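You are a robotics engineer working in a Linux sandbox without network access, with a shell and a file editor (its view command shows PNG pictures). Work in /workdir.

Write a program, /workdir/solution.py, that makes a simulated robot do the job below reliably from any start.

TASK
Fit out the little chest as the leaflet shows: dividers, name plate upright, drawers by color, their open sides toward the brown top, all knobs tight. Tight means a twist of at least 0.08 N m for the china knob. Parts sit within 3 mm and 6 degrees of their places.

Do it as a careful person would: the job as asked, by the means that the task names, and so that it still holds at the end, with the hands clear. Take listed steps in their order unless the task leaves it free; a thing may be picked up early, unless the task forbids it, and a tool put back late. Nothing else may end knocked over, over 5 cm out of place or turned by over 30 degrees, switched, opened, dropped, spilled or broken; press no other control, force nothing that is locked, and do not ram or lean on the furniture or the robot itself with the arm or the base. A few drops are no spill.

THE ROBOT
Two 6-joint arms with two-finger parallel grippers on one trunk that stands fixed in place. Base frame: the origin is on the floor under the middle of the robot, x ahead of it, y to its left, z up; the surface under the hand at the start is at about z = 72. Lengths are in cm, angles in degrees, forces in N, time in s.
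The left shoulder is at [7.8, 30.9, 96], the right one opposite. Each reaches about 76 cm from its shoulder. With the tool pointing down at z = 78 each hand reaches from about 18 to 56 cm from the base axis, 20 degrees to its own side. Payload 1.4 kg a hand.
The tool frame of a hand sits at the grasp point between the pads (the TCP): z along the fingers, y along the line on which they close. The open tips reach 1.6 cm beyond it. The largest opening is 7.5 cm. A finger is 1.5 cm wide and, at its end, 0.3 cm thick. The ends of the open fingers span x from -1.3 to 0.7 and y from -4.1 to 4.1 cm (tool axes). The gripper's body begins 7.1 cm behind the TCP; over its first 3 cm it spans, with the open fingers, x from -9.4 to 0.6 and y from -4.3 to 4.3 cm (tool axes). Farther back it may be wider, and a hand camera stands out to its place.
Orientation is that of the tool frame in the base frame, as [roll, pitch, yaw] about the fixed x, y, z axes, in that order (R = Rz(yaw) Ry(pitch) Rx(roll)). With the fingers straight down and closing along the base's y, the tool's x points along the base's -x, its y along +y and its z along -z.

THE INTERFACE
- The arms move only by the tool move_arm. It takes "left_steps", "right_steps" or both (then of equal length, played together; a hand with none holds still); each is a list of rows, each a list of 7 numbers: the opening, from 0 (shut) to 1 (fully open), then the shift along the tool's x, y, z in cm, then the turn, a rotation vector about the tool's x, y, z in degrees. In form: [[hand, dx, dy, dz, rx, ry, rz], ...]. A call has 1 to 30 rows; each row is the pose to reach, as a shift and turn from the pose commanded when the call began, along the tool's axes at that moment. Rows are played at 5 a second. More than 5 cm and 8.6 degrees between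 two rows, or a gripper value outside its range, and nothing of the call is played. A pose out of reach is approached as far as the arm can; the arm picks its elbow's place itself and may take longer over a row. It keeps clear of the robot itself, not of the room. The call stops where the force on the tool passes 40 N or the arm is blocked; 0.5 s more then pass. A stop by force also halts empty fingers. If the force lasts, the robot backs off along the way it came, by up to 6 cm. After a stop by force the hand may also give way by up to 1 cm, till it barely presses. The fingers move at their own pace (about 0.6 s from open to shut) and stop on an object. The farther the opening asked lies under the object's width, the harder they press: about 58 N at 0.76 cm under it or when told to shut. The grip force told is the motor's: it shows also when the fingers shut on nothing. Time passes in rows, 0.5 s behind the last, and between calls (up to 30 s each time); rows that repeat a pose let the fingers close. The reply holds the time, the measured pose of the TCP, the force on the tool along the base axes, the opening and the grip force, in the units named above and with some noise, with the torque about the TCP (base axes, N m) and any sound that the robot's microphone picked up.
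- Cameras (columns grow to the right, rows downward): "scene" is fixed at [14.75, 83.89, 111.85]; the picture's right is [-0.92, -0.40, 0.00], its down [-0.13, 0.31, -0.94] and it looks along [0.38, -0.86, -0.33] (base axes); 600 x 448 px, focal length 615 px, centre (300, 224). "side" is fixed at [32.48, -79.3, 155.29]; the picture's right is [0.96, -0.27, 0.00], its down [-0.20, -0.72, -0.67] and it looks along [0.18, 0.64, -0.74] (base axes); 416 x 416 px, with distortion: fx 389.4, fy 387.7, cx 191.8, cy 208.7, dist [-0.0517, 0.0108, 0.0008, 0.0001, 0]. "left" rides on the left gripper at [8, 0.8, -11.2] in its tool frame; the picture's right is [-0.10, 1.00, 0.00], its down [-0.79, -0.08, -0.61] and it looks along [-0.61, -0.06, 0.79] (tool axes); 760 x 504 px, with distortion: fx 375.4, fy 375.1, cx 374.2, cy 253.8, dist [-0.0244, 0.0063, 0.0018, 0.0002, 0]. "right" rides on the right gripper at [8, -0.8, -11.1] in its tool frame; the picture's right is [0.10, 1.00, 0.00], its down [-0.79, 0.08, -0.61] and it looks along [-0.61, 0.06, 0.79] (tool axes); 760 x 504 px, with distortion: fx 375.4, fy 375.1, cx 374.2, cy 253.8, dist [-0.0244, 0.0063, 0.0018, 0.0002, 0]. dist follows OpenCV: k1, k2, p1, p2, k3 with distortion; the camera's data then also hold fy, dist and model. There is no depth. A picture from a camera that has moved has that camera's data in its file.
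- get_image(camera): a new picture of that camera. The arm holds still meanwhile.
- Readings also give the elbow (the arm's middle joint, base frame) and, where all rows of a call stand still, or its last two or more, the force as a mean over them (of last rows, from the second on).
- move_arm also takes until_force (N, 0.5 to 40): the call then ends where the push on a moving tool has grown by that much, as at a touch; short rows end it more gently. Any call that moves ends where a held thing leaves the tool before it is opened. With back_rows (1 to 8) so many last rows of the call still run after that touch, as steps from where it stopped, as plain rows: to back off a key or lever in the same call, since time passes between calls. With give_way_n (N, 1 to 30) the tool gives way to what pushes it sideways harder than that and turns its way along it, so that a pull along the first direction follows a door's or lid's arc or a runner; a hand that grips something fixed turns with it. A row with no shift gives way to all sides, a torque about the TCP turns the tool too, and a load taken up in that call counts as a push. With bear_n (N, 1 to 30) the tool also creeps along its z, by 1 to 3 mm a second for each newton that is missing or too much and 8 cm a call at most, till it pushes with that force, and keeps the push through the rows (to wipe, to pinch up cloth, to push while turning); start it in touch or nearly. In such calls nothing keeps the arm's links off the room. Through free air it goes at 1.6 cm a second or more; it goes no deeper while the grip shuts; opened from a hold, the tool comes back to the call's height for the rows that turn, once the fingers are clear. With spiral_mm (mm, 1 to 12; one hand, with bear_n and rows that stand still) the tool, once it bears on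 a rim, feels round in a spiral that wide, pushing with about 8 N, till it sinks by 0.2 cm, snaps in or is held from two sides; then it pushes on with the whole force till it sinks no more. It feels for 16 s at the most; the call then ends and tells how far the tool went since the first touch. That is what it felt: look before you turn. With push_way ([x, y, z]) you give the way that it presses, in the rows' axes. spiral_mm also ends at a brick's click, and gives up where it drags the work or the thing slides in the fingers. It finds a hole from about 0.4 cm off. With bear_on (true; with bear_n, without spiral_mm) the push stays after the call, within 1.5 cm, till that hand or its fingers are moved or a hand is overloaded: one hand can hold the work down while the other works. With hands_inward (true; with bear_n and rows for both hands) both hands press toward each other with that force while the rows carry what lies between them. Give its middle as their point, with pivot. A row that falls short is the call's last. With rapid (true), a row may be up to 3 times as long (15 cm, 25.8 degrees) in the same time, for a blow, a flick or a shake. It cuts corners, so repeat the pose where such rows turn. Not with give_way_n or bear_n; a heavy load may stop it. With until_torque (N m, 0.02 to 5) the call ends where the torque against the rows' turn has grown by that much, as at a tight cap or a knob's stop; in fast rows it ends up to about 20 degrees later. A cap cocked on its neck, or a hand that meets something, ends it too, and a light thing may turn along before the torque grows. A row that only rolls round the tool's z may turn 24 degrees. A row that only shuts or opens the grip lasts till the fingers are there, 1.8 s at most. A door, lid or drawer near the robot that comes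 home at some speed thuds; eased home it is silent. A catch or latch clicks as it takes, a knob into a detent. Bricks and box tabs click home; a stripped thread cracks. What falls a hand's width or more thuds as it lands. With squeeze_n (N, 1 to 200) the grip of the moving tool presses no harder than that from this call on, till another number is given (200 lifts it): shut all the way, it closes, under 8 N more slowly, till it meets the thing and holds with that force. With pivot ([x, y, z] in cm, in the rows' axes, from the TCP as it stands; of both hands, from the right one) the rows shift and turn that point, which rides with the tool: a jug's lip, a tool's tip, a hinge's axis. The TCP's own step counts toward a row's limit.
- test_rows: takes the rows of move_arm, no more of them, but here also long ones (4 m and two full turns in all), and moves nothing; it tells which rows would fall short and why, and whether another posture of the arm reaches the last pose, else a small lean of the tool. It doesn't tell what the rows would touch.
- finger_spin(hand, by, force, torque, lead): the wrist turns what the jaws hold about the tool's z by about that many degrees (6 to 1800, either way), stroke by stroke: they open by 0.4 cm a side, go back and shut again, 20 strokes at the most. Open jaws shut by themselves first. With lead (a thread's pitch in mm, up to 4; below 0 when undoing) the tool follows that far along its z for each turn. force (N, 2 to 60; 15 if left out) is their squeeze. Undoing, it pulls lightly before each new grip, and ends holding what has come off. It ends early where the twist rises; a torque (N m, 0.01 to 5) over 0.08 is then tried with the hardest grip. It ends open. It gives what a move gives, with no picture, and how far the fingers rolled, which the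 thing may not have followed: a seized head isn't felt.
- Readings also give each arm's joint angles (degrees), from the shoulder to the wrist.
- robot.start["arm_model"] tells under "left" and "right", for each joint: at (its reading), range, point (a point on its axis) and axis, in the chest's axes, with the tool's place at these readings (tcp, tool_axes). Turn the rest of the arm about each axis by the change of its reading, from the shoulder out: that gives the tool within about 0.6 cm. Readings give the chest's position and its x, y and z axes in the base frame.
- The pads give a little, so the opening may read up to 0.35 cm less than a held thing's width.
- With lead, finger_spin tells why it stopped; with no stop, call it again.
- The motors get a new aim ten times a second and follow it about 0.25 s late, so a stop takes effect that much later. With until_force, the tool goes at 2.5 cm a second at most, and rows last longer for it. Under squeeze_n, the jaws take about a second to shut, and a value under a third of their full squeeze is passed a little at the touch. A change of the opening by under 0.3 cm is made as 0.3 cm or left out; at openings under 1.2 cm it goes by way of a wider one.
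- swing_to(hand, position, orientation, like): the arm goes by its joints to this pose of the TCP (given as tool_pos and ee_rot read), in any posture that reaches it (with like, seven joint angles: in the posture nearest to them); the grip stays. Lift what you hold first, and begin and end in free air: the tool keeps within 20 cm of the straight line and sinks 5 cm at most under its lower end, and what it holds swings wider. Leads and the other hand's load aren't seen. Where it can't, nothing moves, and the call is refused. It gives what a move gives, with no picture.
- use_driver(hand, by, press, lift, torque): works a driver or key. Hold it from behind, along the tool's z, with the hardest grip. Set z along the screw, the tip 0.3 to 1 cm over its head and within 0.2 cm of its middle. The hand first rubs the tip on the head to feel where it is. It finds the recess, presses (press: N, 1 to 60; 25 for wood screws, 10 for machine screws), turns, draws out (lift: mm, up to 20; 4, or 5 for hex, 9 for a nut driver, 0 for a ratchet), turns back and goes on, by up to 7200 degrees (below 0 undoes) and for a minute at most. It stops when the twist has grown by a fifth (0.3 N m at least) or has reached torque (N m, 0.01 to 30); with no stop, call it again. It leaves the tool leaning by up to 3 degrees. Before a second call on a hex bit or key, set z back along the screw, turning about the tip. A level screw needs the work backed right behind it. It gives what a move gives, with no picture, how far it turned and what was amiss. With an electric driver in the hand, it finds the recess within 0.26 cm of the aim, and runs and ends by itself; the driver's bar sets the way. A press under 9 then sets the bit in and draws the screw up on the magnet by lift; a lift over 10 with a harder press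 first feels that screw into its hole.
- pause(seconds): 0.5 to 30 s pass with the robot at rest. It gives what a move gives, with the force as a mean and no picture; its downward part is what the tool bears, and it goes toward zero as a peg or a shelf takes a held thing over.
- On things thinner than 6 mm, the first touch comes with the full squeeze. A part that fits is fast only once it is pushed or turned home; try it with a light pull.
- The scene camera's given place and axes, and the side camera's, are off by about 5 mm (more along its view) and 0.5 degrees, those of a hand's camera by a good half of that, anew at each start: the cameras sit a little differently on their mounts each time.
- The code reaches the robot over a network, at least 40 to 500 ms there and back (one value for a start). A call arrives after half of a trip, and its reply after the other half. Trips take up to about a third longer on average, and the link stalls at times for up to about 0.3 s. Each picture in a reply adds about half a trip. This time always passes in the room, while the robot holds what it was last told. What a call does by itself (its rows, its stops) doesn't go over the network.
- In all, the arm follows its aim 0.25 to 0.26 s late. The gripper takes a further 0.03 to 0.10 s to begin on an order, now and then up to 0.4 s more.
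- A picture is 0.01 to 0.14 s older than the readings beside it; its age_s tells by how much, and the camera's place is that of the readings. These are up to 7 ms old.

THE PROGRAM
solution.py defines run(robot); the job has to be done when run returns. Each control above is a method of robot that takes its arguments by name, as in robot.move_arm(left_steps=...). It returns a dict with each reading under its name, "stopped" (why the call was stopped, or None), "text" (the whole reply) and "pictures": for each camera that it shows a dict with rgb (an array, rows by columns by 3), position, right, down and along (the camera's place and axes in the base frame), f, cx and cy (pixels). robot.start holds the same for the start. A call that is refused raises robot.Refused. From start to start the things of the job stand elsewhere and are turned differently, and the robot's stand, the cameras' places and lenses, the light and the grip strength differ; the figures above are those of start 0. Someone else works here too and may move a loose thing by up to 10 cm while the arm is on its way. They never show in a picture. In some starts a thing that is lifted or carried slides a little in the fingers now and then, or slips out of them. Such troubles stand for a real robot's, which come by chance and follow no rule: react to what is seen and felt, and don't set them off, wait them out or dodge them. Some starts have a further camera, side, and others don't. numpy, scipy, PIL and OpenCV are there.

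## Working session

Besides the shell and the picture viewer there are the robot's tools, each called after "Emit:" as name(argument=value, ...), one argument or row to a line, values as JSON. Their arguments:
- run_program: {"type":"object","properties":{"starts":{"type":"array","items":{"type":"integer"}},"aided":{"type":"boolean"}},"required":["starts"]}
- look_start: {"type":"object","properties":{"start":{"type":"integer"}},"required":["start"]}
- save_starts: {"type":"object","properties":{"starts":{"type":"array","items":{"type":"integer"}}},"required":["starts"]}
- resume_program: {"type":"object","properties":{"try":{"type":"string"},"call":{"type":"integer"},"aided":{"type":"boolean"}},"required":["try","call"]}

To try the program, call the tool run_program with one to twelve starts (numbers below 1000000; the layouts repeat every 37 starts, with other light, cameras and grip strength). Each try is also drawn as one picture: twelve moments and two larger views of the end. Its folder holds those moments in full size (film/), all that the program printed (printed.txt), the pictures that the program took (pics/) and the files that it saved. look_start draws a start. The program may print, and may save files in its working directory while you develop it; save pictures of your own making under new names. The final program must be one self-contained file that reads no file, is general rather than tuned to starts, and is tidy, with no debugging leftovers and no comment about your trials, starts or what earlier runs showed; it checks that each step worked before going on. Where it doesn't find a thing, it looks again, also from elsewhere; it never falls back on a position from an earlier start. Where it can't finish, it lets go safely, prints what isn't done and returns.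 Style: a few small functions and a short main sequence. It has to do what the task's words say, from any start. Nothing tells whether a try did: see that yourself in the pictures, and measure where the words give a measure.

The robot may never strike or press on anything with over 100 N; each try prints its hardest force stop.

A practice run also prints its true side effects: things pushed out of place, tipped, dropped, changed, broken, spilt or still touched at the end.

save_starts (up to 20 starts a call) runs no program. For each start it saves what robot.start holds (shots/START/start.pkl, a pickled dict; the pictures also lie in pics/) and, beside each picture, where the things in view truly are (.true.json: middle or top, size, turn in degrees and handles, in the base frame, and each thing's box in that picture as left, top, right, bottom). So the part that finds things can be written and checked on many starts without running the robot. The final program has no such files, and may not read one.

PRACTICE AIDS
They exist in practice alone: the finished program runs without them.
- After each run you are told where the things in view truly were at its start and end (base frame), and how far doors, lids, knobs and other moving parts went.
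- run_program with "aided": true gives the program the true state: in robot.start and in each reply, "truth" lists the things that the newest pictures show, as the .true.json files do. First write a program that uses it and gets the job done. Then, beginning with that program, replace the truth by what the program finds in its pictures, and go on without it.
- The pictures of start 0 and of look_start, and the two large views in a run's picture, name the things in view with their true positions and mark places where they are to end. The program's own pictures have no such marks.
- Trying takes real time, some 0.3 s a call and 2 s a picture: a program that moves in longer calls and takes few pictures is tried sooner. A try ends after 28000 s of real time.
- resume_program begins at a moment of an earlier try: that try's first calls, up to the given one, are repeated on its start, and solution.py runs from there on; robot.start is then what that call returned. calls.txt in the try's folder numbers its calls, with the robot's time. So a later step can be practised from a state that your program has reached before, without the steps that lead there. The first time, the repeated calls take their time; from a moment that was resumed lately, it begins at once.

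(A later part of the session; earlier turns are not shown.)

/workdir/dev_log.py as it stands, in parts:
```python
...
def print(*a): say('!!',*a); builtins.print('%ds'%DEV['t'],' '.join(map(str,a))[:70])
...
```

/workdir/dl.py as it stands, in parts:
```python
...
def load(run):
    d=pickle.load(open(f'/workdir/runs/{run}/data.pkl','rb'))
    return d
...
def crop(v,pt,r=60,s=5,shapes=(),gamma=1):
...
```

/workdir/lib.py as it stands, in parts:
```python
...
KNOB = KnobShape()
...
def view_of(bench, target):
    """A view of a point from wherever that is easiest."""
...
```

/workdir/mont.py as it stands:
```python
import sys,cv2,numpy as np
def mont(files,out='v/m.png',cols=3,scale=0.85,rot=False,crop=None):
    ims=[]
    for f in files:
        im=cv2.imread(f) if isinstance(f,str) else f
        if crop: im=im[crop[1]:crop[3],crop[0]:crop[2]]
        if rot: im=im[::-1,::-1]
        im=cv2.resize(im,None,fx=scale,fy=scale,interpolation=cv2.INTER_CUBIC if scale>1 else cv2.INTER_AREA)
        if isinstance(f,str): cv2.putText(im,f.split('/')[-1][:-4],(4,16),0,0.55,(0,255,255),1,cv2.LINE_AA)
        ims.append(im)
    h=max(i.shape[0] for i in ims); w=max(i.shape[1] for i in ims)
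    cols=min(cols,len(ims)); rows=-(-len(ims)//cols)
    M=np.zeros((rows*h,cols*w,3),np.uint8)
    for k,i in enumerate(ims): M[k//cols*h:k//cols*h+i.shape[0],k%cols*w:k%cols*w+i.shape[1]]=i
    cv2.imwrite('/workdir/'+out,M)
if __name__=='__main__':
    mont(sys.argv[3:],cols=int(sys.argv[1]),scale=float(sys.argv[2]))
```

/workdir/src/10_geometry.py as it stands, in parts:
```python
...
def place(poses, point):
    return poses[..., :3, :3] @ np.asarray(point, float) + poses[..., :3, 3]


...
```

View /workdir/v/m.png

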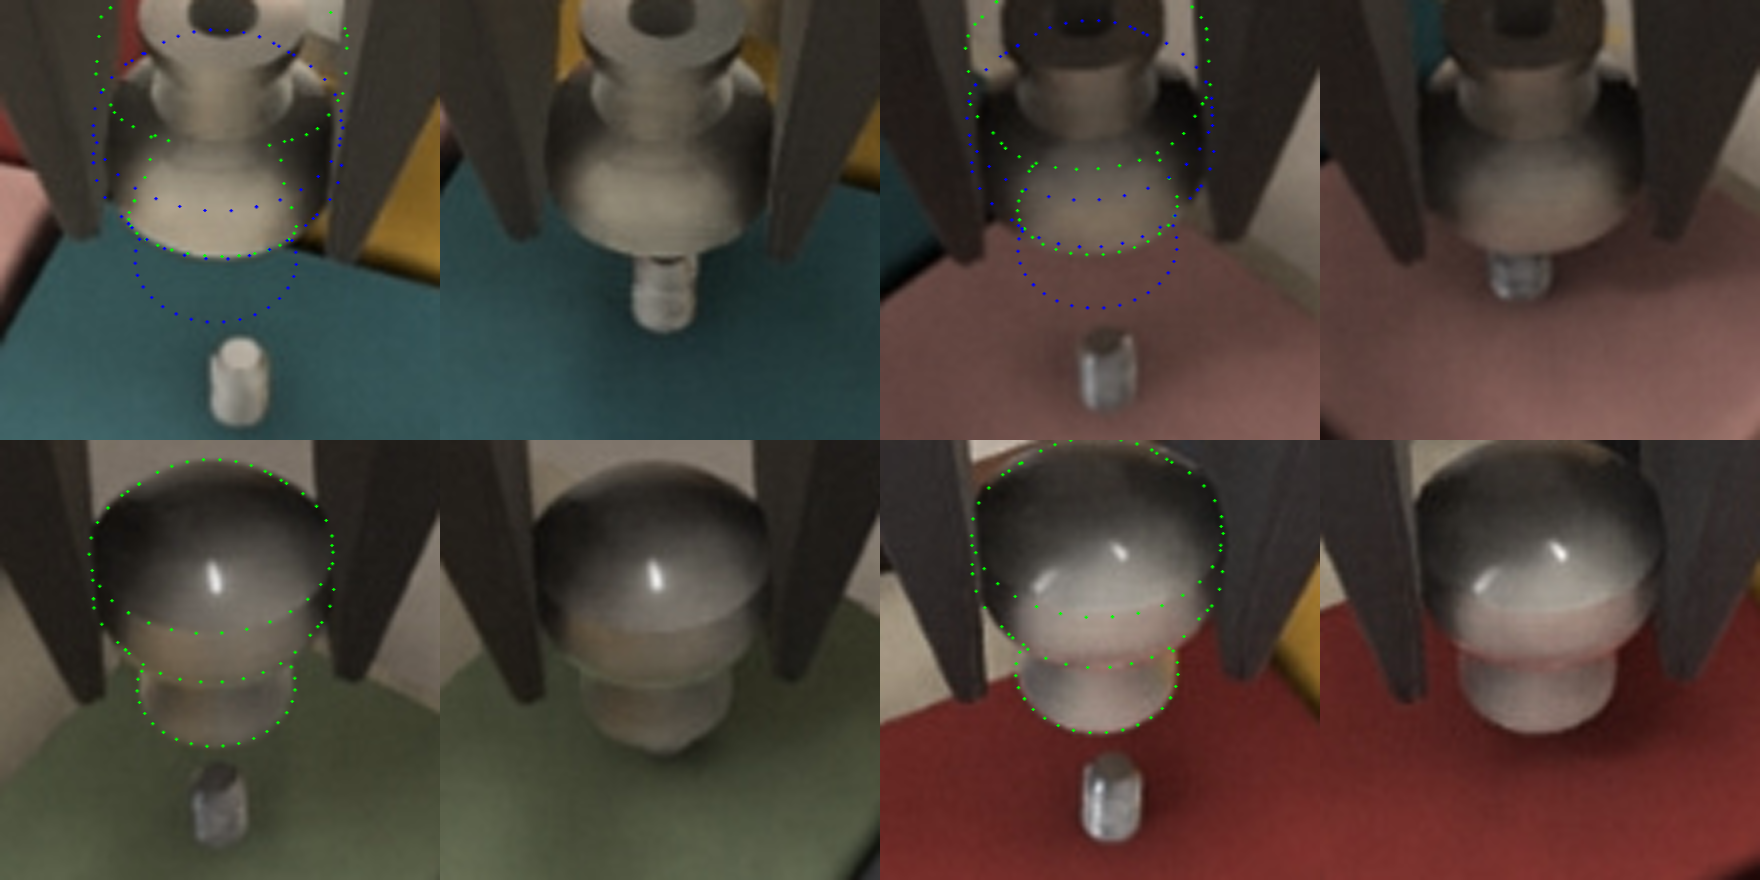

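```bash
cd /workdir; cat > t18.py <<'E'
from c5 import *
from mont import mont
import glob,re
ims=[]
for s in (148,155,160,162):
    d=load('042_start%d'%s); L=open('runs/042_start%d/log.txt'%s).read().split('\n')
    for k,l in enumerate(L):
        if "knob: it doesn't go in" in l:
            j=max(i for i in range(k) if 'LOCATE' in L[i]); print(s,L[j-1],L[j],L[j+1],L[j+2],L[j+3],L[j+4],L[j+5],sep='\n')
            idx=eval(L[j-1].split('pics')[1]); idx+=[idx[1]+1,idx[1]+2]
            for i in idx:
                e=d['log'][i]; v=view_of(d,e); P=[p for n,p in e['fits'] if n=='KNOB']
                ims.append(crop(v,place(P[0],(0,0,1.2)),40,4,[(KNOB,P[0])]))
mont(ims,cols=4,scale=1)
E
python t18.py
```

```text
148
1040/2144s  close q0.77 vote inf pics [258, 259]
1040/2144s LOCATE knob [ 57.8 -33.9  74.3] l0 y0 
1040/2144s  plan right w2.3 slant11 lean0 roll-7 room11 -> SEAT [ 43.5 -12.5] l0
1045/2153s   sight #260 [-0.36 -0.05 -0.11] paint 0.98
1047/2154s   sight #261 [ 0.01  0.15 -0.18] paint 0.97
1049/2160s   grasped [-0.15 -0.01  0.08  0.15 -0.36 -0.05] gap 2.13
1052/2162s   held #262 q[0.53 0.62] [ 0.2  0.  -0.1  0.   0.4  0. ] gap 2.13
155
801/1786s  close q0.69 vote inf pics [204, 205]
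801/1786s LOCATE knob [ 23.3 -16.1  73.4] l0 y0 
801/1786s  plan left w2.3 slant11 lean0 roll11 room20 -> SEAT [40.7  1.2] l0
807/1801s   sight #206 [-0.21  0.13 -0.09] paint 0.93
809/1803s   sight #207 [-0.06 -0.09 -0.19] paint 0.86
811/1809s   grasped [ 0.04  0.05 -0.04 -0.03  0.03 -0.05] gap 2.16
814/1812s   held #208 q[0.53 0.55] [-0.  0.  0. -0. -0. -0.] gap 2.16
160
722/1358s  close q0.75 vote inf pics [193, 194]
722/1358s LOCATE knob [31.3 -9.7 74.3] l0 y0 
722/1358s  plan left w2.3 slant11 lean0 roll87 room23 -> SEAT [37.3 14.7] l0
727/1370s   sight #195 [-0.14 -0.02  0.09] paint 0.98
729/1371s   sight #196 [-0.05  0.01  0.08] paint 0.96
731/1377s   grasped [ 0.04 -0.03  0.06  0.02 -0.1  -0.09] gap 2.16
734/1379s   held #197 q[0.67 0.71] [-0.1 -0.  -0.  -0.2  0.6  0. ] gap 2.16
160
1052/2138s  close q0.73 vote inf pics [270, 271]
1052/2138s LOCATE knob [26.2 20.2 73.4] l0 y59 
1052/2138s  plan left w2.3 slant11 lean0 roll56 room26 -> SEAT [41.  10.8] l0
1056/2144s   sight #272 [-0.   -0.05  0.06] paint 0.94
1058/2145s   sight #273 [ 0.02 -0.06  0.09] paint 0.89
1060/2151s   grasped [ 0.08 -0.08  0.12  0.26  0.14 -0.26] gap 2.18
1063/2154s   held #274 q[0.73] [-0.1  0.  -0.1 -0.2  0.4  0. ] gap 2.18
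162
585/1093s  close q0.85 vote inf pics [163, 164]
585/1093s LOCATE knob [36.4 23.7 73.4] l0 y0 
585/1093s  plan left w2.3 slant11 lean0 roll-15 room45 -> SEAT [29.9 12.1] l0
590/1102s   sight #165 [0.08 0.17 0.04] paint 0.99
592/1103s   sight #166 [-0.    0.03  0.08] paint 0.98
594/1109s   grasped [ 0.1  -0.01  0.09  0.12  0.22  0.01] gap 2.16
597/1112s   held #167 q[0.69] [-0.2 -0.  -0.   0.1  0.1 -0. ] gap 2.16
```

View /workdir/v/m.png

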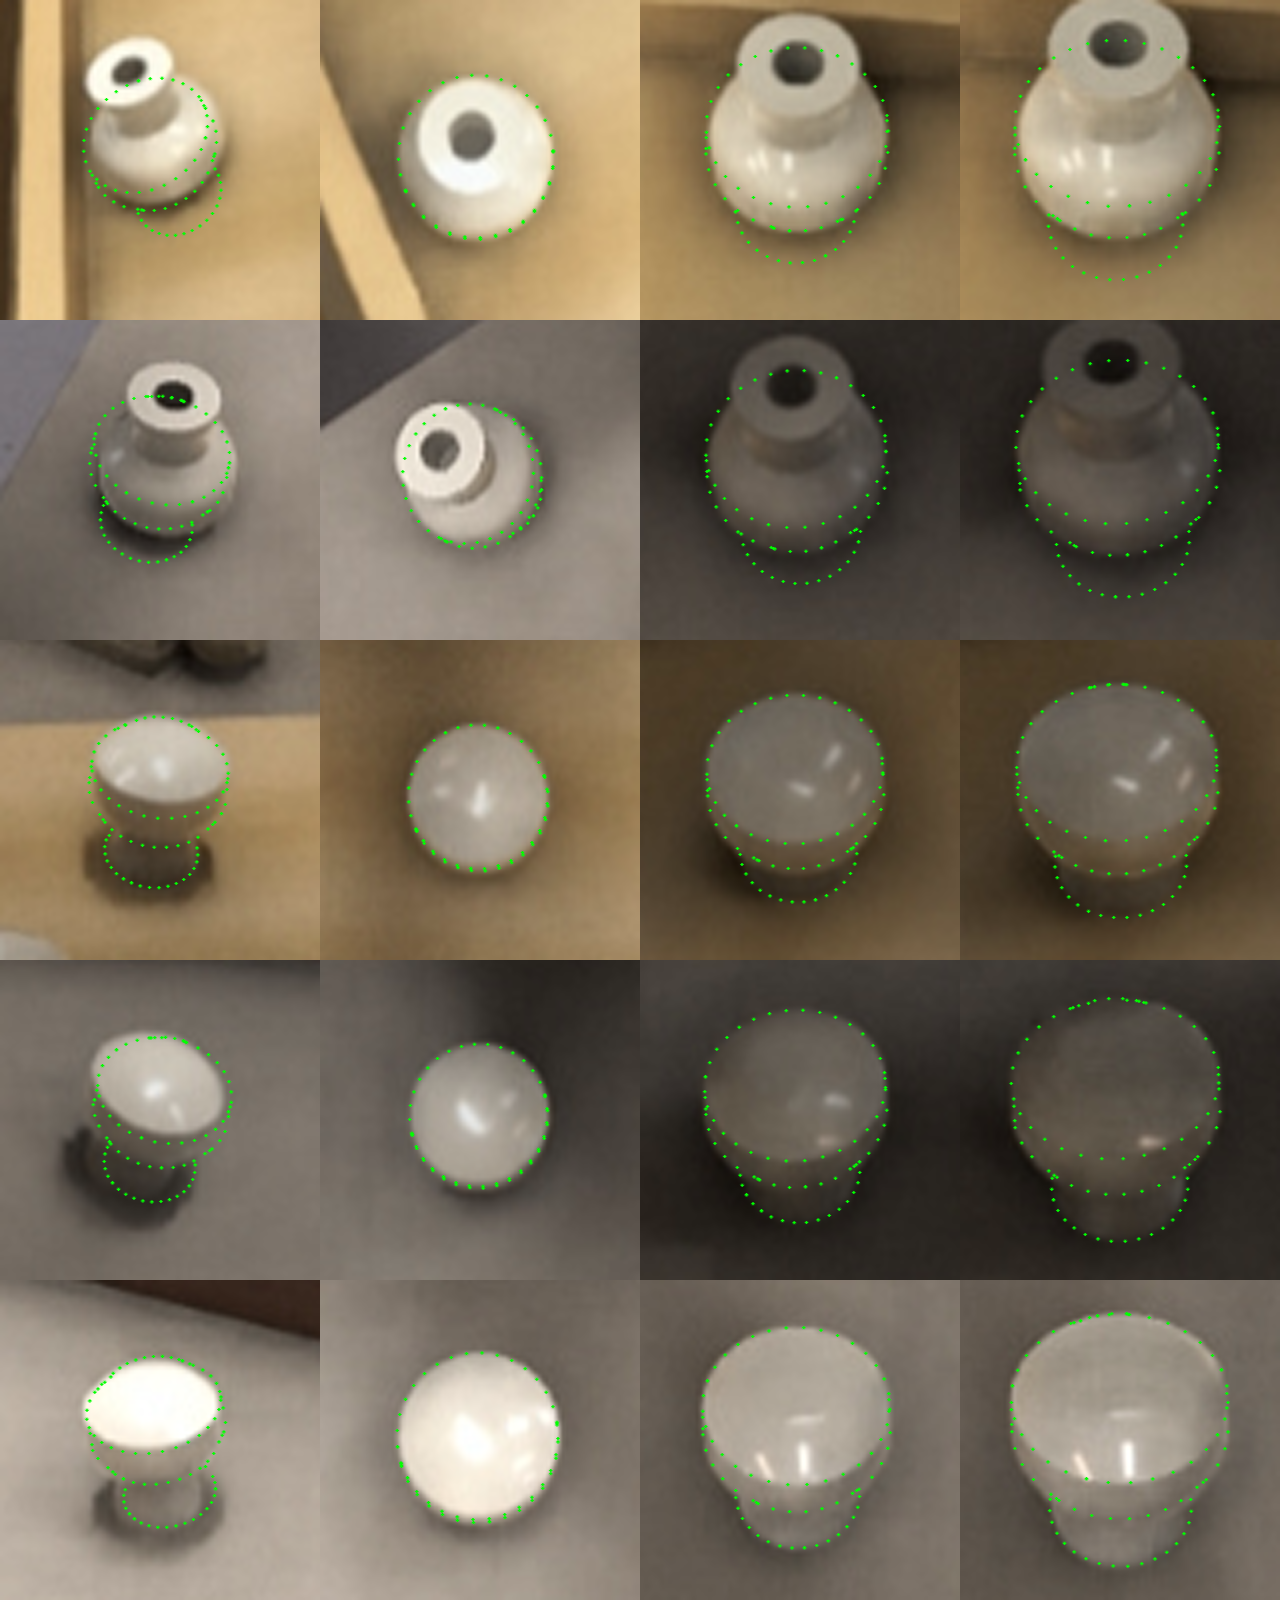

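```bash
cd /workdir && wc -l src/* && cat src/00_head* src/30_arm*
```

```text
    26 src/00_head.py
   143 src/10_geometry.py
   274 src/20_vision.py
   159 src/30_arm.py
   133 src/40_shapes.py
   123 src/45_parts.py
   139 src/50_calibrate.py
    69 src/55_bench.py
   205 src/60_find.py
   197 src/70_plan.py
   177 src/75_look.py
   248 src/80_handle.py
   193 src/85_fit.py
    86 src/90_main.py
  2172 total
"""Fits out the little color chest: dividers, name plate, drawers and knobs.

Lengths are in cm and angles in radians; a pose is a 4 x 4 matrix in the base frame.
"""
import contextlib
import copy
import itertools
from collections.abc import Callable
from dataclasses import dataclass
from functools import cache, lru_cache

import cv2
import numpy as np
from scipy.optimize import least_squares
from scipy.spatial import ConvexHull
from scipy.spatial.transform import Rotation

DEG = np.pi / 180
TABLE = 72.0
BOARD = 72.9


class Trouble(Exception):
    """A step didn't work."""


# ---------------------------------------------------------------- an arm

FULL_GAP = 7.5
USUAL_ERRORS = np.r_[np.array([0, 0, -0.5, 0.5, 0, 0, 0.017, 0.031, 0.065]) * DEG, 0.3, 0, 0, 0, -1 * DEG]
ERROR_SPREAD = np.r_[np.array([0.6, 1.2, 1.3, 3.5, 1.5, 3, 0.02, 0.02, 0.03]) * DEG, 1.4, 0.6, 0.6, [0.5 * DEG] * 2]
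WOBBLE = np.outer([(-1) ** (row // 2) * (2.2 - 0.22 * (row // 2)) for row in range(18)],
                  JOINT_FRICTION * [1, 1, -1, 1, 1, 1])


def true_joints(joints, errors):
    """The joints' true angles, given their readings and the arm's errors."""
    bent = joints + errors[:6]
    bent[..., 1:4] += joint_levers(joints) * errors[6:9]
    return bent


def stand_error(side, errors):
    return arm_base(side) @ from_twist([*errors[9:], 0]) @ invert(arm_base(side))


def true_pose(joints, side, errors):
    return stand_error(side, errors) @ forward(true_joints(joints, errors), side)


def read_pose(reply, name):
    pose = shift(*reply[name + "_tool_pos"])
    pose[:3, :3] = Rotation.from_euler("xyz", reply[name + "_ee_rot"], degrees=True).as_matrix()
    return pose


def read_camera(picture):
    pose = shift(*picture["position"])
    pose[:3, :3] = Rotation.from_matrix(np.c_[picture["right"], picture["down"], picture["along"]]).as_matrix()
    return pose


class Arm:
    """One arm with its camera. All poses are true ones: the readings are corrected by `errors`, which
    holds the joints' offsets, their sag, and the shift and lean of the arm's base.
    `failed` lists the tool poses that have led to trouble."""

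    def __init__(self, robot, name):
        self.robot, self.name = robot, name
        self.side = 1 if name == "left" else -1
        self.errors = USUAL_ERRORS
        self.opening = 1.0
        self.white = 0.0
        self.failed = []
        self.take_reply(robot.start)
        self.aim = self.joints
        self.read_mount = invert(read_pose(robot.start, name)) @ read_camera(robot.start["pictures"][name])
        self.mount = self.read_mount

    def take_reply(self, reply):
        self.reply = reply
        self.joints = backward(read_pose(reply, self.name), self.side)
        self.gap = reply[self.name + "_finger_gap"]

    @property
    def tool(self):
        return true_pose(self.joints, self.side, self.errors)

    def solve(self, poses):
        """The readings at which the tool truly has these poses."""
        wanted = backward(invert(stand_error(self.side, self.errors)) @ poses, self.side)
        joints = wanted - self.errors[:6]
        return joints + wanted - true_joints(joints, self.errors)

    def room(self, poses):
        """How far the poses are from the joints' ends and from a stretched elbow."""
        return np.minimum(joint_room(self.solve(poses)), (backward(poses, self.side)[..., 2] - JOINT_LOW[2]) / 2)

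    def rows(self, path):
        steps = to_twist(invert(forward(self.aim, self.side)) @ forward(path, self.side))
        return np.c_[np.full(len(path), self.opening), steps[:, :3], steps[:, 3:] / DEG].tolist()

    def send(self, path, **options):
        """Plays joint angles in one call, a row each, and tells why it was stopped, if it was."""
        try:
            self.take_reply(self.robot.move_arm(**{self.name + "_steps": self.rows(path)}, **options))
        except self.robot.Refused as refusal:
            return str(refusal)
        lost = norm((forward(path[-1], self.side) - forward(self.joints, self.side))[:3, 3]) > 4
        stopped = self.reply["stopped"] or ("the arm fell short" if lost else None)
        self.aim = self.joints if stopped else path[-1]
        return stopped

    def play(self, path, **options):
        for part in np.array_split(path, len(path) // 23 + 1):
            stopped = self.send(part, **options)
            if stopped:
                self.failed.append(true_pose(path[-1], self.side, self.errors))
                raise Trouble(stopped)

    def reset_aim(self):
        """Rows count from the pose commanded last. This commands a known one."""
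        pose = forward(self.joints, self.side)
        angles = Rotation.from_matrix(pose[:3, :3]).as_euler("xyz", degrees=True).tolist()
        with contextlib.suppress(self.robot.Refused):
            reply = self.robot.swing_to(hand=self.name, position=pose[:3, 3].tolist(), orientation=angles,
                                        like=self.reply[self.name + "_joint angles"])
            self.aim = self.joints
            self.take_reply(reply)

    def spaced(self, path, step, degrees=7):
        """Rows from the aim through the path, at most a step in cm and so many degrees apart."""
        path = np.vstack([self.aim, path])
        poses = forward(path, self.side)
        moves = to_twist(invert(poses[:-1]) @ poses[1:])
        way = np.r_[0, np.cumsum(np.maximum(norm(moves[:, :3]) / step, norm(moves[:, 3:]) / (degrees * DEG)) + 1e-6)]
        marks = np.linspace(0, way[-1], int(way[-1]) + 2)[1:]
        return np.stack([np.interp(marks, way, column) for column in path.T], -1)

    def line(self, pose, step=2.0, wobble=False):
        """Moves straight to a pose, as far as that is in reach. A dying wobble frees the joints of their friction."""
        path = self.solve(blend(true_pose(self.aim, self.side, self.errors), pose, np.linspace(0, 1, 13)[1:]))
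        path = np.vstack([self.aim, path[joint_room(path) > -1.5 * DEG]])
        if wobble:
            self.play(np.vstack([self.spaced(path, step), path[-1] + WOBBLE, path[-1]]))
            self.aim = (self.aim + self.joints) / 2
        else:
            self.play(self.spaced(path, step))

    def shake(self, poses):
        """Passes the poses with a tremble that keeps the joints from sticking. After a hard touch it goes on gently."""
        rows = np.arange(len(poses))[:, None]
        waves = np.clip(1.5 * np.sin(2 * np.pi * rows / [4, 6, 6, 6, 5, 4.5] + 0.4), -1, 1) * [1, 1, -1, 1, 1, 1]
        path = self.solve(poses) + 1.3 * JOINT_FRICTION * waves * np.minimum(rows[::-1] / 4, 1)
        try:
            self.play(np.vstack([self.spaced(path[:1], 3.0), path[1:]]))
        except Trouble as trouble:
            if "force" not in str(trouble):
                raise
            self.line(poses[-1], step=0.2)

    def swing(self, pose):
        """Goes by the joints to a pose, no lower on the way than at the lower end and clear of the arm's base."""
        path = self.aim + np.outer(np.linspace(0, 1, 21), self.solve(pose) - self.aim)
        poses = forward(path, self.side)
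        sunk = np.maximum(poses[[0, -1], 2, 3].min() - poses[:, 2, 3], 0)
        out = norm((place(poses, (10, 0, -12)) - arm_base(self.side)[:3, 3])[:, :2])
        near = np.maximum(min(12, out[0], out[-1]) - out, 0)
        moved = backward(shift(near * np.cos(path[:, 0]), near * np.sin(path[:, 0]), sunk) @ poses, self.side)
        self.play(self.spaced(np.where((joint_room(moved) > 0)[:, None], moved, path)[1:], 4.0))

    def set_gap(self, gap, rows=3, **options):
        self.opening = min(gap / FULL_GAP, 1.0)
        self.play(np.tile(self.aim, (rows, 1)), **options)

    def look(self, masked=True):
        picture = self.robot.get_image(camera=self.name)["pictures"][self.name]
        self.joints = backward(read_camera(picture) @ invert(self.read_mount), self.side)
        view = View(picture, self.tool @ self.mount, self.white)
        view.arm, view.joints = self, self.joints
        if masked:
            view.mask_gripper(self.tool, self.gap)
        return view
```

```bash
cd /workdir && cat src/70_plan*
```

```text
# ---------------------------------------------------------------- planning

MARGIN = 0.9
REGRASP_COST = 6
PADS = shift(-0.3, 0, 0.8)
LEANS = np.array([0, -8, 8, -15, 15, -22, 22, -27, 27])
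ROBOT_BODY = np.array([[-50, -44, 0], [16.5, 44, 87.5]])
HAND_BODY = Shape([rectangle(-9.4, 0.6, -6.3, 6.3, -7.1), rectangle(-9.4, 0.6, -6.3, 6.3, -12),
                   rectangle(5, 10.5, -2.5, 2.5, -10), rectangle(5, 10.5, -2.5, 2.5, -13.5),
                   [(0.6, -4, -6), (0.6, 4, -6)], circle(-4.4, 0, -18, 3.3, 6)], step=2.0).points
FINGER_ROOTS = [[FINGER_OUTSIDE[-1], (0.6, 2.8, -7.1)], [FINGER_INSIDE[-1], (-8.6, 0.3, -7.1)]]
HAND_CORNERS = np.vstack([np.c_[*grid([-9.4, 0.6], [-6.3, 6.3], [-7.1, -12])],
                          np.c_[*grid([5, 9.5], [-2.5, 2.5], [-10, -13.5])], [0, 0, 1.6]])


@dataclass
class Move:
    """The arm takes the part, which has the pose `part`, with the tool at `tool`, and brings it to `goal`."""
    arm: Arm
    grip: Grip
    part: np.ndarray
    tool: np.ndarray
    goal: np.ndarray
    final: bool


def hand_points(gap):
    gap = min(gap, FULL_GAP)
    roots = Shape([on_finger(line, side, gap) for line in FINGER_ROOTS for side in (-1, 1)], step=1.3)
    return np.vstack([finger_shape(gap, 0.6).points, roots.points, HAND_BODY])


def reach_costs(arm, tools, lift):
    """How awkward tool poses are: by the joints' ends, by the robot's own body, and by trouble that they led to."""
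    room = np.min([arm.room(poses) for poses in (tools, shift(z=lift) @ tools, tools @ shift(z=-6))], 0)
    costs = penalty(room / DEG, 1, 12)
    fine = np.isfinite(costs)
    points = carry(forward(arm.solve(tools[fine]), arm.side), HAND_CORNERS)
    off_base = np.maximum(np.hypot(points[..., 0] - 6, abs(points[..., 1]) - 30) - 8.5, points[..., 2] - 99.5)
    costs[fine] += 1.5 * penalty(np.minimum(outside(ROBOT_BODY, points), off_base).min(-1), -0.4, 3)
    for pose in arm.failed:
        costs += 4 * (abs(tools - pose) < [0.4, 0.4, 0.4, 7]).all((1, 2))
    return costs


def crowding_costs(bench, tools, gap, *but):
    """How near the hand comes to the things on the table, to the table itself, and to what may stand beyond."""
    hand = hand_points(gap)
    points = carry(tools, hand)
    over_ground = points[..., 2] - bench.level(points) - 0.07 * (1.6 - hand[:, 2])
    beyond = np.where(points[..., 0] > 25, bench.beyond(points), 0)
    return (2 * penalty(bench.clearance(points, *but).min(-1), -0.1, 1.2) + penalty(over_ground.min(-1), -0.1, 0.25)
            + np.maximum(beyond.max(-1) - 8, 0) / 2)


def table_costs(bench, arm, tools, grip, part):
    """The costs of tool poses that take the part from the table or set it down there."""
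    costs = reach_costs(arm, tools, 2.5)
    fine = np.isfinite(costs)
    costs[fine] += crowding_costs(bench, tools[fine], grip.width + 2 * MARGIN, part)
    return costs


def hold_costs(bench, part, poses, leans=LEANS[:1], fitting=False):
    """The costs of holding the part at the poses, by pose, arm, grip, twin and lean of the tool.
    Where it is being fitted, few grips will do but nothing is in their way."""
    kind, costs = part.kind, []
    for arm, grip in itertools.product(bench.arms, kind.grips):
        tools = poses[:, None, None] @ np.array(kind.twins)[:, None] @ leaning(grip, leans)
        usable = (tools[..., 2, 2] < -0.5) & (abs(tools[..., 2, 1]) < 0.6)
        cost = np.full(usable.shape, np.inf)
        if fitting and grip.fitting_cost < np.inf:
            cost[usable] = reach_costs(arm, tools[usable], 6) + grip.fitting_cost
        if not fitting and usable.any():
            cost[usable] = table_costs(bench, arm, tools[usable], grip, part)
        costs.append(cost + (leans / 9) ** 2)
    return np.stack(costs, 1).reshape(len(poses), len(bench.arms), len(kind.grips), len(kind.twins), len(leans))


def leaning(grip, leans):
    """The grip with the tool leaning sideways, which lets it reach farther."""
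    return grip.pose @ PADS @ turn("x", leans * DEG) @ invert(PADS)


def fitting_costs(bench, part, seats):
    """The costs of fitting the part at the seats, by seat, arm, grip and twin."""
    costs = hold_costs(bench, part, seats, fitting=True)[..., 0]
    if part.kind is KNOBS:
        away = np.stack([norm(seats[:, :2, 3] - arm_base(arm.side)[:2, 3]) for arm in bench.arms], 1)
        screwing = penalty(np.minimum(51.5 - away, away - 20), 0, 4) + penalty(seats[:, :1, 3], 26, 29)
        costs += screwing[..., None, None]
    return costs


def taking_costs(bench, part):
    """The costs of taking the part where it is, by arm, grip, twin and lean: to set it down, and to fit it.
    Only a divider lines up with leaning pads, so that it can be fitted so."""
    leans = LEANS if part.kind.rails or part.kind.shape is DRAWER else LEANS[:5]
    costs = hold_costs(bench, part, part.pose[None], leans)[0] + [[[grip.cost]] for grip in part.kind.grips]
    return costs, costs if part.kind.rails else costs[..., :1]


def free_stands(bench, part, avoid):
    """Poses in which the part can be set down on free and even ground, clear of the chest at the poses to avoid."""
    spots = shift(*grid(np.arange(26, 58, 3.5), np.arange(-46, 50, 3.5)))
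    spots[:, 2, 3] = bench.level(spots[:, :3, 3])
    spots = spots[(bench.beyond(spots[:, :3, 3]) < 1) & (bench.clearance(spots[:, :3, 3] + [0, 0, 1], part) > 2.9)]
    for chest in avoid:
        spots = spots[outside(CHEST.bounds, carry(invert(chest), spots[:, :3, 3])) > part.kind.shape.radius + 4]
    stands = (spots[:, None] @ np.array(part.kind.stands)).reshape(-1, 4, 4)
    points = carry(stands, np.vstack([part.kind.shape.corners, part.kind.shape.points[::10]]))
    off = bench.off_boards(points)
    even = (off.min(-1) > 1.5) | (off.max(-1) < -1.5)
    return stands[even & (bench.clearance(points, part).min(-1) > 2) & (bench.beyond(points).max(-1) < 3)]


def stand_costs(bench, part, stands, fitting):
    """The costs of setting the part down at the stands, by stand, arm, grip and twin, with all moves after that."""
    holding = hold_costs(bench, part, stands)[..., 0]
    hold = holding.min(3)
    again = hold + [grip.cost for grip in part.kind.grips] + REGRASP_COST * (5 if part.kind.rails else 1)
    onward = fitting.min(2)
    for _ in range(3):
        rest = (again + onward).min((1, 2), initial=np.inf) + norm(stands[:, :3, 3] - bench.chest.middle) / 30
        onward = np.minimum(onward, (hold + rest[:, None, None]).min(0, initial=np.inf))
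    return holding + np.minimum(rest, 80)[:, None, None, None]


def plan_move(bench, part, goal, avoid=()):
    """The part's next move: to its goal if one hand can take it there, else to a stand from where that is easier.
    With poses of the chest to avoid, it is only to be moved aside."""
    kind, goals = part.kind, goal[None]
    to_stand, to_fit = taking_costs(bench, part)
    fitting = fitting_costs(bench, part, goals)
    totals = fitting + to_fit.min((2, 3))[..., None] + (np.inf if len(avoid) else 0)
    if totals.min() > REGRASP_COST:
        stands = free_stands(bench, part, avoid)
        by_stands = stand_costs(bench, part, stands, fitting[0]) + to_stand.min((2, 3))[..., None]
        goals, totals = np.vstack([goals, stands]), np.vstack([totals, by_stands])
    if totals.min() > (120 if len(avoid) else 80):
        raise Trouble("no hand can take it there")
    goal, arm, grip, goal_twin = np.unravel_index(totals.argmin(), totals.shape)
    taking = (to_stand if goal else to_fit)[arm, grip]
    twin, lean = np.unravel_index(taking.argmin(), taking.shape)
    pose = part.pose @ kind.twins[twin]
    return Move(bench.arms[arm], kind.grips[grip], pose, pose @ leaning(kind.grips[grip], LEANS[lean]),
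                goals[goal] @ kind.twins[goal_twin], goal == 0)


def working_costs(bench, chests, jobs):
    """How hard the jobs, pairs of a kind and a seat, are with the chest at each of the poses."""
    costs = np.zeros(len(chests))
    for kind, same_jobs in itertools.groupby(jobs, lambda job: job[0]):
        parts = bench.loose(kind) or [Part(kind, UPRIGHT)]
        direct = np.max([taking_costs(bench, part)[1].min((2, 3)) for part in parts[:2]], 0)
        taking = np.minimum(direct - min(direct.min(), 20), REGRASP_COST * (8 if kind.rails else 0.3))
        for _, seat in same_jobs:
            fine = np.isfinite(costs)
            costs[fine] += (fitting_costs(bench, parts[0], chests[fine] @ seat).min(3) + taking).min((1, 2))
    return costs


def in_the_way(bench, ways):
    """For ways of the chest, each a row of poses: which of the loose parts stand in it."""
    blocking = {}
    for part in bench.parts:
        if part.kind in KINDS and part.seat is None:
            room = outside(CHEST.bounds, carry(invert(ways), carry(part.pose, part.shape.corners))).min(-1)
            blocking[part] = room.min(1) < np.minimum(room[:, 0] - 0.2, 1.0)
    return blocking


def plan_drag(bench, jobs, tried):
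    """The move that drags the chest to where the jobs are easiest, or None if it may stay.
    A part in the way costs the more, the oftener moving it aside has been tried."""
    chest = bench.chest
    staying = working_costs(bench, chest.pose[None], jobs)[0]
    if staying < (np.inf if any(part.kind in DRAWERS for part in bench.fitted()) else 10):
        return None
    x, y, yaw = grid(np.arange(-18, 7, 2), np.arange(-14, 15, 2), np.arange(-75, 76, 15) * DEG)
    parts = np.linspace(0, 1, 7)
    ways = shift(np.outer(x, parts), np.outer(y, parts)) @ chest.pose @ turn("z", np.outer(yaw, parts))
    rim = carry(ways, Shape([rectangle(-10.4, 10.4, -7.2, 9.15, 1)], step=2).points)
    room = np.minimum(bench.off_boards(rim), np.where(rim[..., 0] < chest.pose[0, 3], 8.7, 3) - bench.beyond(rim))
    free = (room >= np.minimum(room[:, :1] - 0.2, 1.2)).all((1, 2))
    goals, effort = ways[free, -1], np.hypot(x, y)[free] / 4 + abs(yaw[free]) / (15 * DEG)
    work = working_costs(bench, goals, jobs)
    clearing = sum(blocks * (100 if part.kind.rails else 5 * 4 ** tried.count(part))
                   for part, blocks in in_the_way(bench, ways[free]).items())
    holding = hold_costs(bench, chest, chest.pose[None]) + hold_costs(bench, chest, goals, fitting=True)
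    totals = holding[..., 0, 0] + [grip.cost for grip in FRAME.grips] + (work + effort + clearing)[:, None, None]
    if staying <= totals.min() + 4:
        return None
    goal, arm, grip = np.unravel_index(totals.argmin(), totals.shape)
    return Move(bench.arms[arm], FRAME.grips[grip], chest.pose, chest.pose @ FRAME.grips[grip].pose, goals[goal], False)
```

```bash
cd /workdir && cat src/10_geometry* src/75_look* 
```

```text
# ---------------------------------------------------------------- poses

def shift(x=0.0, y=0.0, z=0.0):
    """Pure translations; the arguments may be arrays."""
    xyz = np.stack(np.broadcast_arrays(x, y, z), -1)
    poses = np.tile(np.eye(4), xyz.shape[:-1] + (1, 1))
    poses[..., :3, 3] = xyz
    return poses


def turn(axis, angle):
    """Pure turns about the x, y or z axis; the angle may be an array."""
    angle = np.asarray(angle, float)
    i, j = {"x": (1, 2), "y": (2, 0), "z": (0, 1)}[axis]
    poses = np.tile(np.eye(4), angle.shape + (1, 1))
    poses[..., i, i] = poses[..., j, j] = np.cos(angle)
    poses[..., j, i] = np.sin(angle)
    poses[..., i, j] = -np.sin(angle)
    return poses


def from_twist(twist):
    """Poses from a shift and a rotation vector."""
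    twist = np.asarray(twist, float)
    poses = shift(*twist[..., :3].T)
    poses[..., :3, :3] = Rotation.from_rotvec(twist[..., 3:]).as_matrix()
    return poses


def to_twist(poses):
    return np.concatenate([poses[..., :3, 3], Rotation.from_matrix(poses[..., :3, :3]).as_rotvec()], -1)


def invert(poses):
    return np.linalg.inv(poses)


def carry(poses, points):
    """Points given in the poses' axes, in the parent's axes."""
    return points @ np.swapaxes(poses[..., :3, :3], -1, -2) + poses[..., None, :3, 3]


def place(poses, point):
    return poses[..., :3, :3] @ np.asarray(point, float) + poses[..., :3, 3]


def norm(vectors):
    return np.linalg.norm(vectors, axis=-1)


def unit(vectors):
    return vectors / (norm(vectors)[..., None] + 1e-12)


def yaw_of(pose):
    return np.arctan2(pose[..., 1, 0], pose[..., 0, 0])


def lean_of(pose):
    return np.arccos(np.clip(pose[..., 2, 2], -1, 1))


def standing(x, y, z, yaw):
    return shift(x, y, z) @ turn("z", yaw)


def pointing_down(x, y, z, yaw=0.0, pitch=0.0):
    """A tool pose; with a positive pitch the fingers point ahead."""
    return standing(x, y, z, yaw) @ turn("y", np.pi - np.asarray(pitch))


def blend(start, end, parts):
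    """Poses that lie the given parts of the way from start to end."""
    return start @ from_twist(np.outer(parts, to_twist(invert(start) @ end)))


def grid(*axes):
    """All combinations of the values, as one flat array for each axis."""
    return [values.ravel() for values in np.meshgrid(*axes, indexing="ij")]


def outside(bounds, points):
    """How far outside a box the points lie."""
    by_axis = zip(*bounds, np.moveaxis(points, -1, 0))
    beyond = np.array([np.maximum(low - along, along - high) for low, high, along in by_axis])
    return np.sqrt(np.square(np.maximum(beyond, 0)).sum(0)) + np.minimum(beyond.max(0), 0)


def penalty(room, least, enough):
    """A cost that is 0 with enough room, 4 with the least that will do, and infinite below that."""
    return np.where(room < least, np.inf, 4 * (np.maximum(enough - room, 0) / (enough - least)) ** 2)


# ---------------------------------------------------------------- the arm's build

SHOULDER = 2.0
LINKS = np.array([26.38, 25.24, 7.37])
WRIST_TO_TCP = shift(4.4, 0, 16.64)
JOINT_LOW = np.array([-140, -80, 10, -74, -88, -118]) * DEG
JOINT_HIGH = np.array([140, 110, 160, 101, 88, 118]) * DEG
JOINT_FRICTION = np.array([0.3, 1.2, 0.8, 0.5, 0.6, 0.5]) * DEG


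def arm_base(side):
    return shift(6, 30 * side, 96)


def forward(joints, side):
    """Tool poses for joint angles: base, shoulder, elbow, wrist pitch, wrist yaw and roll."""
    slopes = np.cumsum(joints[..., 1:4], -1)
    wrist = shift(SHOULDER + np.sin(slopes) @ LINKS, 0, np.cos(slopes) @ LINKS)
    hand = turn("y", slopes[..., 2]) @ turn("x", joints[..., 4]) @ turn("z", joints[..., 5])
    return arm_base(side) @ turn("z", joints[..., 0]) @ wrist @ hand @ WRIST_TO_TCP


def backward(poses, side):
    """Joint angles for tool poses. Out of reach, the elbow's angle is negative."""
    wrist = invert(arm_base(side)) @ poses @ invert(WRIST_TO_TCP)
    base = np.arctan2(wrist[..., 1, 3], wrist[..., 0, 3])
    wrist = turn("z", -base) @ wrist
    slope = np.pi - np.arctan2(wrist[..., 0, 2], -wrist[..., 2, 2])
    out = wrist[..., 0, 3] - SHOULDER - LINKS[2] * np.sin(slope)
    up = wrist[..., 2, 3] - LINKS[2] * np.cos(slope)
    bend = (out ** 2 + up ** 2 - LINKS[0] ** 2 - LINKS[1] ** 2) / (2 * LINKS[0] * LINKS[1])
    elbow = np.where(bend > 1, 1 - bend, np.arccos(np.clip(bend, -1, 1)))
    shoulder = np.arctan2(out, up) - np.arctan2(LINKS[1] * np.sin(elbow), LINKS[0] + LINKS[1] * np.cos(elbow))
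    side_turn = -np.arcsin(np.clip(wrist[..., 1, 2], -1, 1))
    roll = np.arctan2(wrist[..., 1, 0], wrist[..., 1, 1])
    return np.stack([base, shoulder, elbow, slope - shoulder - elbow, side_turn, roll], -1)


def joint_room(joints):
    """How far the nearest joint is from its end."""
    return np.minimum(joints - JOINT_LOW, JOINT_HIGH - joints).min(-1)


def joint_levers(joints):
    """The lever of the hand's weight at the shoulder, the elbow and the wrist."""
    slopes = np.cumsum(joints[..., 1:4], -1)
    reaches = np.sin(slopes) * (LINKS + [0, 0, 3])
    return np.cumsum(reaches[..., ::-1], -1)[..., ::-1]


# ---------------------------------------------------------------- moving about and looking

TRAVEL = 87.5
CHEST_SPREAD = np.array([0.6, 0.6, 0.12, 0.3 * DEG, 0.3 * DEG, 1.5 * DEG])


def overhead(arm, pose):
    """The pose at the height for travel, drawn in toward the arm's base as far as the reach demands."""
    inward = unit((arm_base(arm.side) - pose)[:3, 3] * [1, 1, 0])
    poses = shift(*np.outer(np.arange(10), inward).T) @ shift(z=max(TRAVEL - pose[2, 3], 0)) @ pose
    return poses[np.minimum(arm.room(poses), 5 * DEG).argmax()]


def rise(arm):
    if arm.tool[2, 3] < TRAVEL - 1.5:
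        arm.line(overhead(arm, arm.tool), step=2.5)


def park(arm):
    if norm((arm.tool - rest_pose(arm))[:3, 3]) > 4:
        rise(arm)
        arm.swing(rest_pose(arm))


def travel(bench, arm, pose):
    """Takes the arm to a pose over the top of all things, with the other arm out of the way."""
    for other in bench.arms:
        if other is not arm:
            park(other)
    rise(arm)
    arm.swing(overhead(arm, pose))
    if pose[2, 3] < TRAVEL:
        arm.line(pose, step=2.5)


def view_options(bench, arm, target, points, *but):
    """Tool poses that show the points round a target, their costs, and the ways from the target to the camera."""
    yaws, pitches, tilts = np.arange(-180, 180, 15) * DEG, np.array([-10, 5, 20, 32]) * DEG, np.array([-20, 0, 20]) * DEG
    poses = np.vstack([viewing_poses(arm, target, distance, yaws, pitches, tilts) for distance in (22, 26, 32)])
    costs = reach_costs(arm, poses, 0) + penalty(poses[:, 2, 3], 83, 84.5)
    poses, costs = poses[np.isfinite(costs)], costs[np.isfinite(costs)]
    eyes = place(poses, arm.mount[:3, 3])
    covers = [*bench.covers(*but), (UPRIGHT, ROBOT_BODY[None])]
    hidden = 1 - np.mean([uncovered(eyes, point, covers) for point in points], 0)
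    costs += crowding_costs(bench, poses, 0) + 8 * hidden + (norm(eyes - target) - 22) / 4
    return poses, costs + bench.chance.uniform(0, 1, len(costs)), unit(eyes - target)


def look_closely(bench, part, earlier):
    """Two views of a part from nearby, of which one faces a broad side. They differ from each other and the earlier."""
    points = carry(part.pose, (part.shape.corners + part.shape.middle) / 2)
    choices = []
    for arm in bench.arms:
        poses, costs, ways = view_options(bench, arm, part.middle, points, part)
        costs += sum(8 * np.maximum(0.4 - norm(ways - unit(view.eye - part.middle)), 0) for view in earlier)
        facing = 12 * np.maximum(0.6 - abs(ways @ part.pose[:3, 2 if part.kind is NAME_PLATE else 1]), 0)
        alike = 12 * np.maximum(0.65 - norm(ways[:, None] - ways), 0)
        rolls = arm.solve(poses)[:, 5]
        pairs = (costs + facing)[:, None] + costs + alike + 0.5 * abs(rolls[:, None] - rolls)
        if pairs.size:
            away = norm((arm.tool - part.pose)[:2, 3]) / 30
            choices.append((pairs.min() + away, arm, poses[list(np.unravel_index(pairs.argmin(), pairs.shape))]))
    if not choices:
        return []
    _, arm, poses = min(choices, key=lambda choice: choice[0])
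    return [view_from(bench, arm, pose) for pose in poses]


def view_from(bench, arm, pose):
    rise(arm)
    arm.opening = 0.0
    travel(bench, arm, pose)
    return arm.look()


def view_of(bench, target):
    """A view of a point from wherever that is easiest."""
    options = [(arm, *view_options(bench, arm, target, [target + [0, 0, 4]])[:2]) for arm in bench.arms]
    arm, poses, costs = min(options, key=lambda one: one[2].min(initial=np.inf) + norm(one[0].tool[:3, 3] - target) / 15)
    if not len(poses):
        raise Trouble("no hand can look there")
    return view_from(bench, arm, poses[costs.argmin()])


def search(bench, kind, near):
    """Looks over the table, the ground near a point first, till a loose part of the kind shows."""
    targets = np.c_[*grid(np.arange(22, 72, 11), np.arange(-55, 65, 13), [TABLE + 2])]
    targets = targets[bench.beyond(targets) < 7]
    views = []
    for some in np.array_split(targets[np.argsort(norm(targets - near))], len(targets) // 4):
        for target in some[np.argsort(some[:, 1])]:
            with contextlib.suppress(Trouble):
                views.append(view_of(bench, target))
        find_parts(bench, kind, views[-12:])
        if bench.loose(kind):
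            return
    raise Trouble("it isn't in sight")


def settled(bench, kind, pose):
    """The pose, made level where the part stands upright, and with its lowest point on the ground if it is near that."""
    off = bench.off_boards(carry(pose, kind.shape.corners))
    even = off.min() > 0.5 or off.max() < -0.5
    if lean_of(pose) < (14 if even or kind.rails or kind is KNOBS else 4) * DEG:
        pose = standing(*place(pose, kind.spot), yaw_of(pose)) @ shift(*-np.array(kind.spot))
    elif kind is KNOBS:
        pose = pose @ turn("z", np.arctan2(pose[2, 1], pose[2, 0]))
    lowest = carry(pose, kind.shape.points)[:, 2].min()
    level = BOARD if (off.max() < 0 if even else lowest > (TABLE + BOARD) / 2) else TABLE
    return shift(z=level - lowest) @ pose if lowest < level + 2 else pose


def locate(bench, kind, part=None):
    """Makes sure from nearby where a loose part of the kind is and which way round. If it is gone, searches it."""
    near, earlier = bench.chest.middle, []
    for attempt in range(5):
        if not bench.loose(kind):
            search(bench, kind, near)
        if part not in bench.parts:
            part = min(bench.loose(kind), key=lambda one: norm(one.middle - near) + 20 * one.tries)
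        part.tries += 1
        views, near = look_closely(bench, part, earlier), part.middle
        earlier += views
        bench.parts.remove(part)
        fit = recognize(bench, kind, place(part.pose, kind.spot), views, kind.rests, [part.pose] if views else [])
        pose, vote = right_way_round(bench, kind, fit.pose, views)
        expected = norm(place(fit.pose, kind.shape.middle) - near) < 1
        if fit.quality > CLEAR - 0.07 * expected - 0.03 * attempt and vote > 1.1 - 0.15 * attempt:
            part.pose = settled(bench, kind, pose)
            bench.parts.append(part)
            return part
        find_parts(bench, kind, views)
    raise Trouble("it can't be made out")


def see_chest(bench, view):
    """Updates the chest's pose from a view, also if it has been moved. The parts in it, which have some play,
    only guide the fit. As it has many like edges side by side, the fit is tried again from steps aside."""
    whole = filled(CHEST, [(part.seat, part.kind.shape) for part in bench.fitted()])
    covers = bench.covers(bench.chest, *bench.fitted())

    def best_of(poses, fits):
        levels = standing(poses[:, 0, 3], poses[:, 1, 3], TABLE, yaw_of(poses))
        fits += [fit_shape(whole, pose, view, CHEST_SPREAD, (9, 5, 3), covers, axes=pose @ shift(z=RIM)) for pose in levels]
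        return max(fits, key=lambda fit: fit.evidence - 4 * fit.strain)

    def climb(fit):
        steps = np.arange(-4.5, 5)
        for _ in range(3):
            first = fit.pose
            for aside in (shift(x=0.27 * steps), shift(y=0.27 * steps), turn("z", steps[::3] * DEG)):
                fit = best_of(fit.pose @ aside, [fit])
            if norm((fit.pose - first)[:3, 3]) < 0.2:
                break
        return fit

    rough = climb(best_of(bench.chest.pose[None], []))
    if rough.quality < 0.6:
        x, y, yaw = grid(np.arange(-9, 10, 3), np.arange(-9, 10, 3), np.arange(-50, 51, 5) * DEG)
        scans = [scan(whole, pose, view, 2, covers) for pose in bench.chest.pose @ standing(x, y, 0, yaw)]
        scans.sort(key=lambda found: -found[0])
        rough = climb(best_of(np.array([pose for _, pose in scans[:10]]), [rough]))
    fit = fit_shape(hidden_by(whole, CHEST), rough.pose, view, CHEST_SPREAD / [15, 15, 2, 1, 1, 3], (3, 2), covers)
    if fit.quality < 0.45:
        raise Trouble("the chest isn't where it was")
    bench.move_chest(fit.pose)
    return fit.quality


def find_chest(bench):
    """Looks where the chest is, and round about if it doesn't show there."""
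    for target in bench.chest.middle + [(0, 0, 0), *circle(0, 0, 0, 7, 6)]:
        with contextlib.suppress(Trouble):
            if see_chest(bench, view_of(bench, target)) > 0.6:
                return
```

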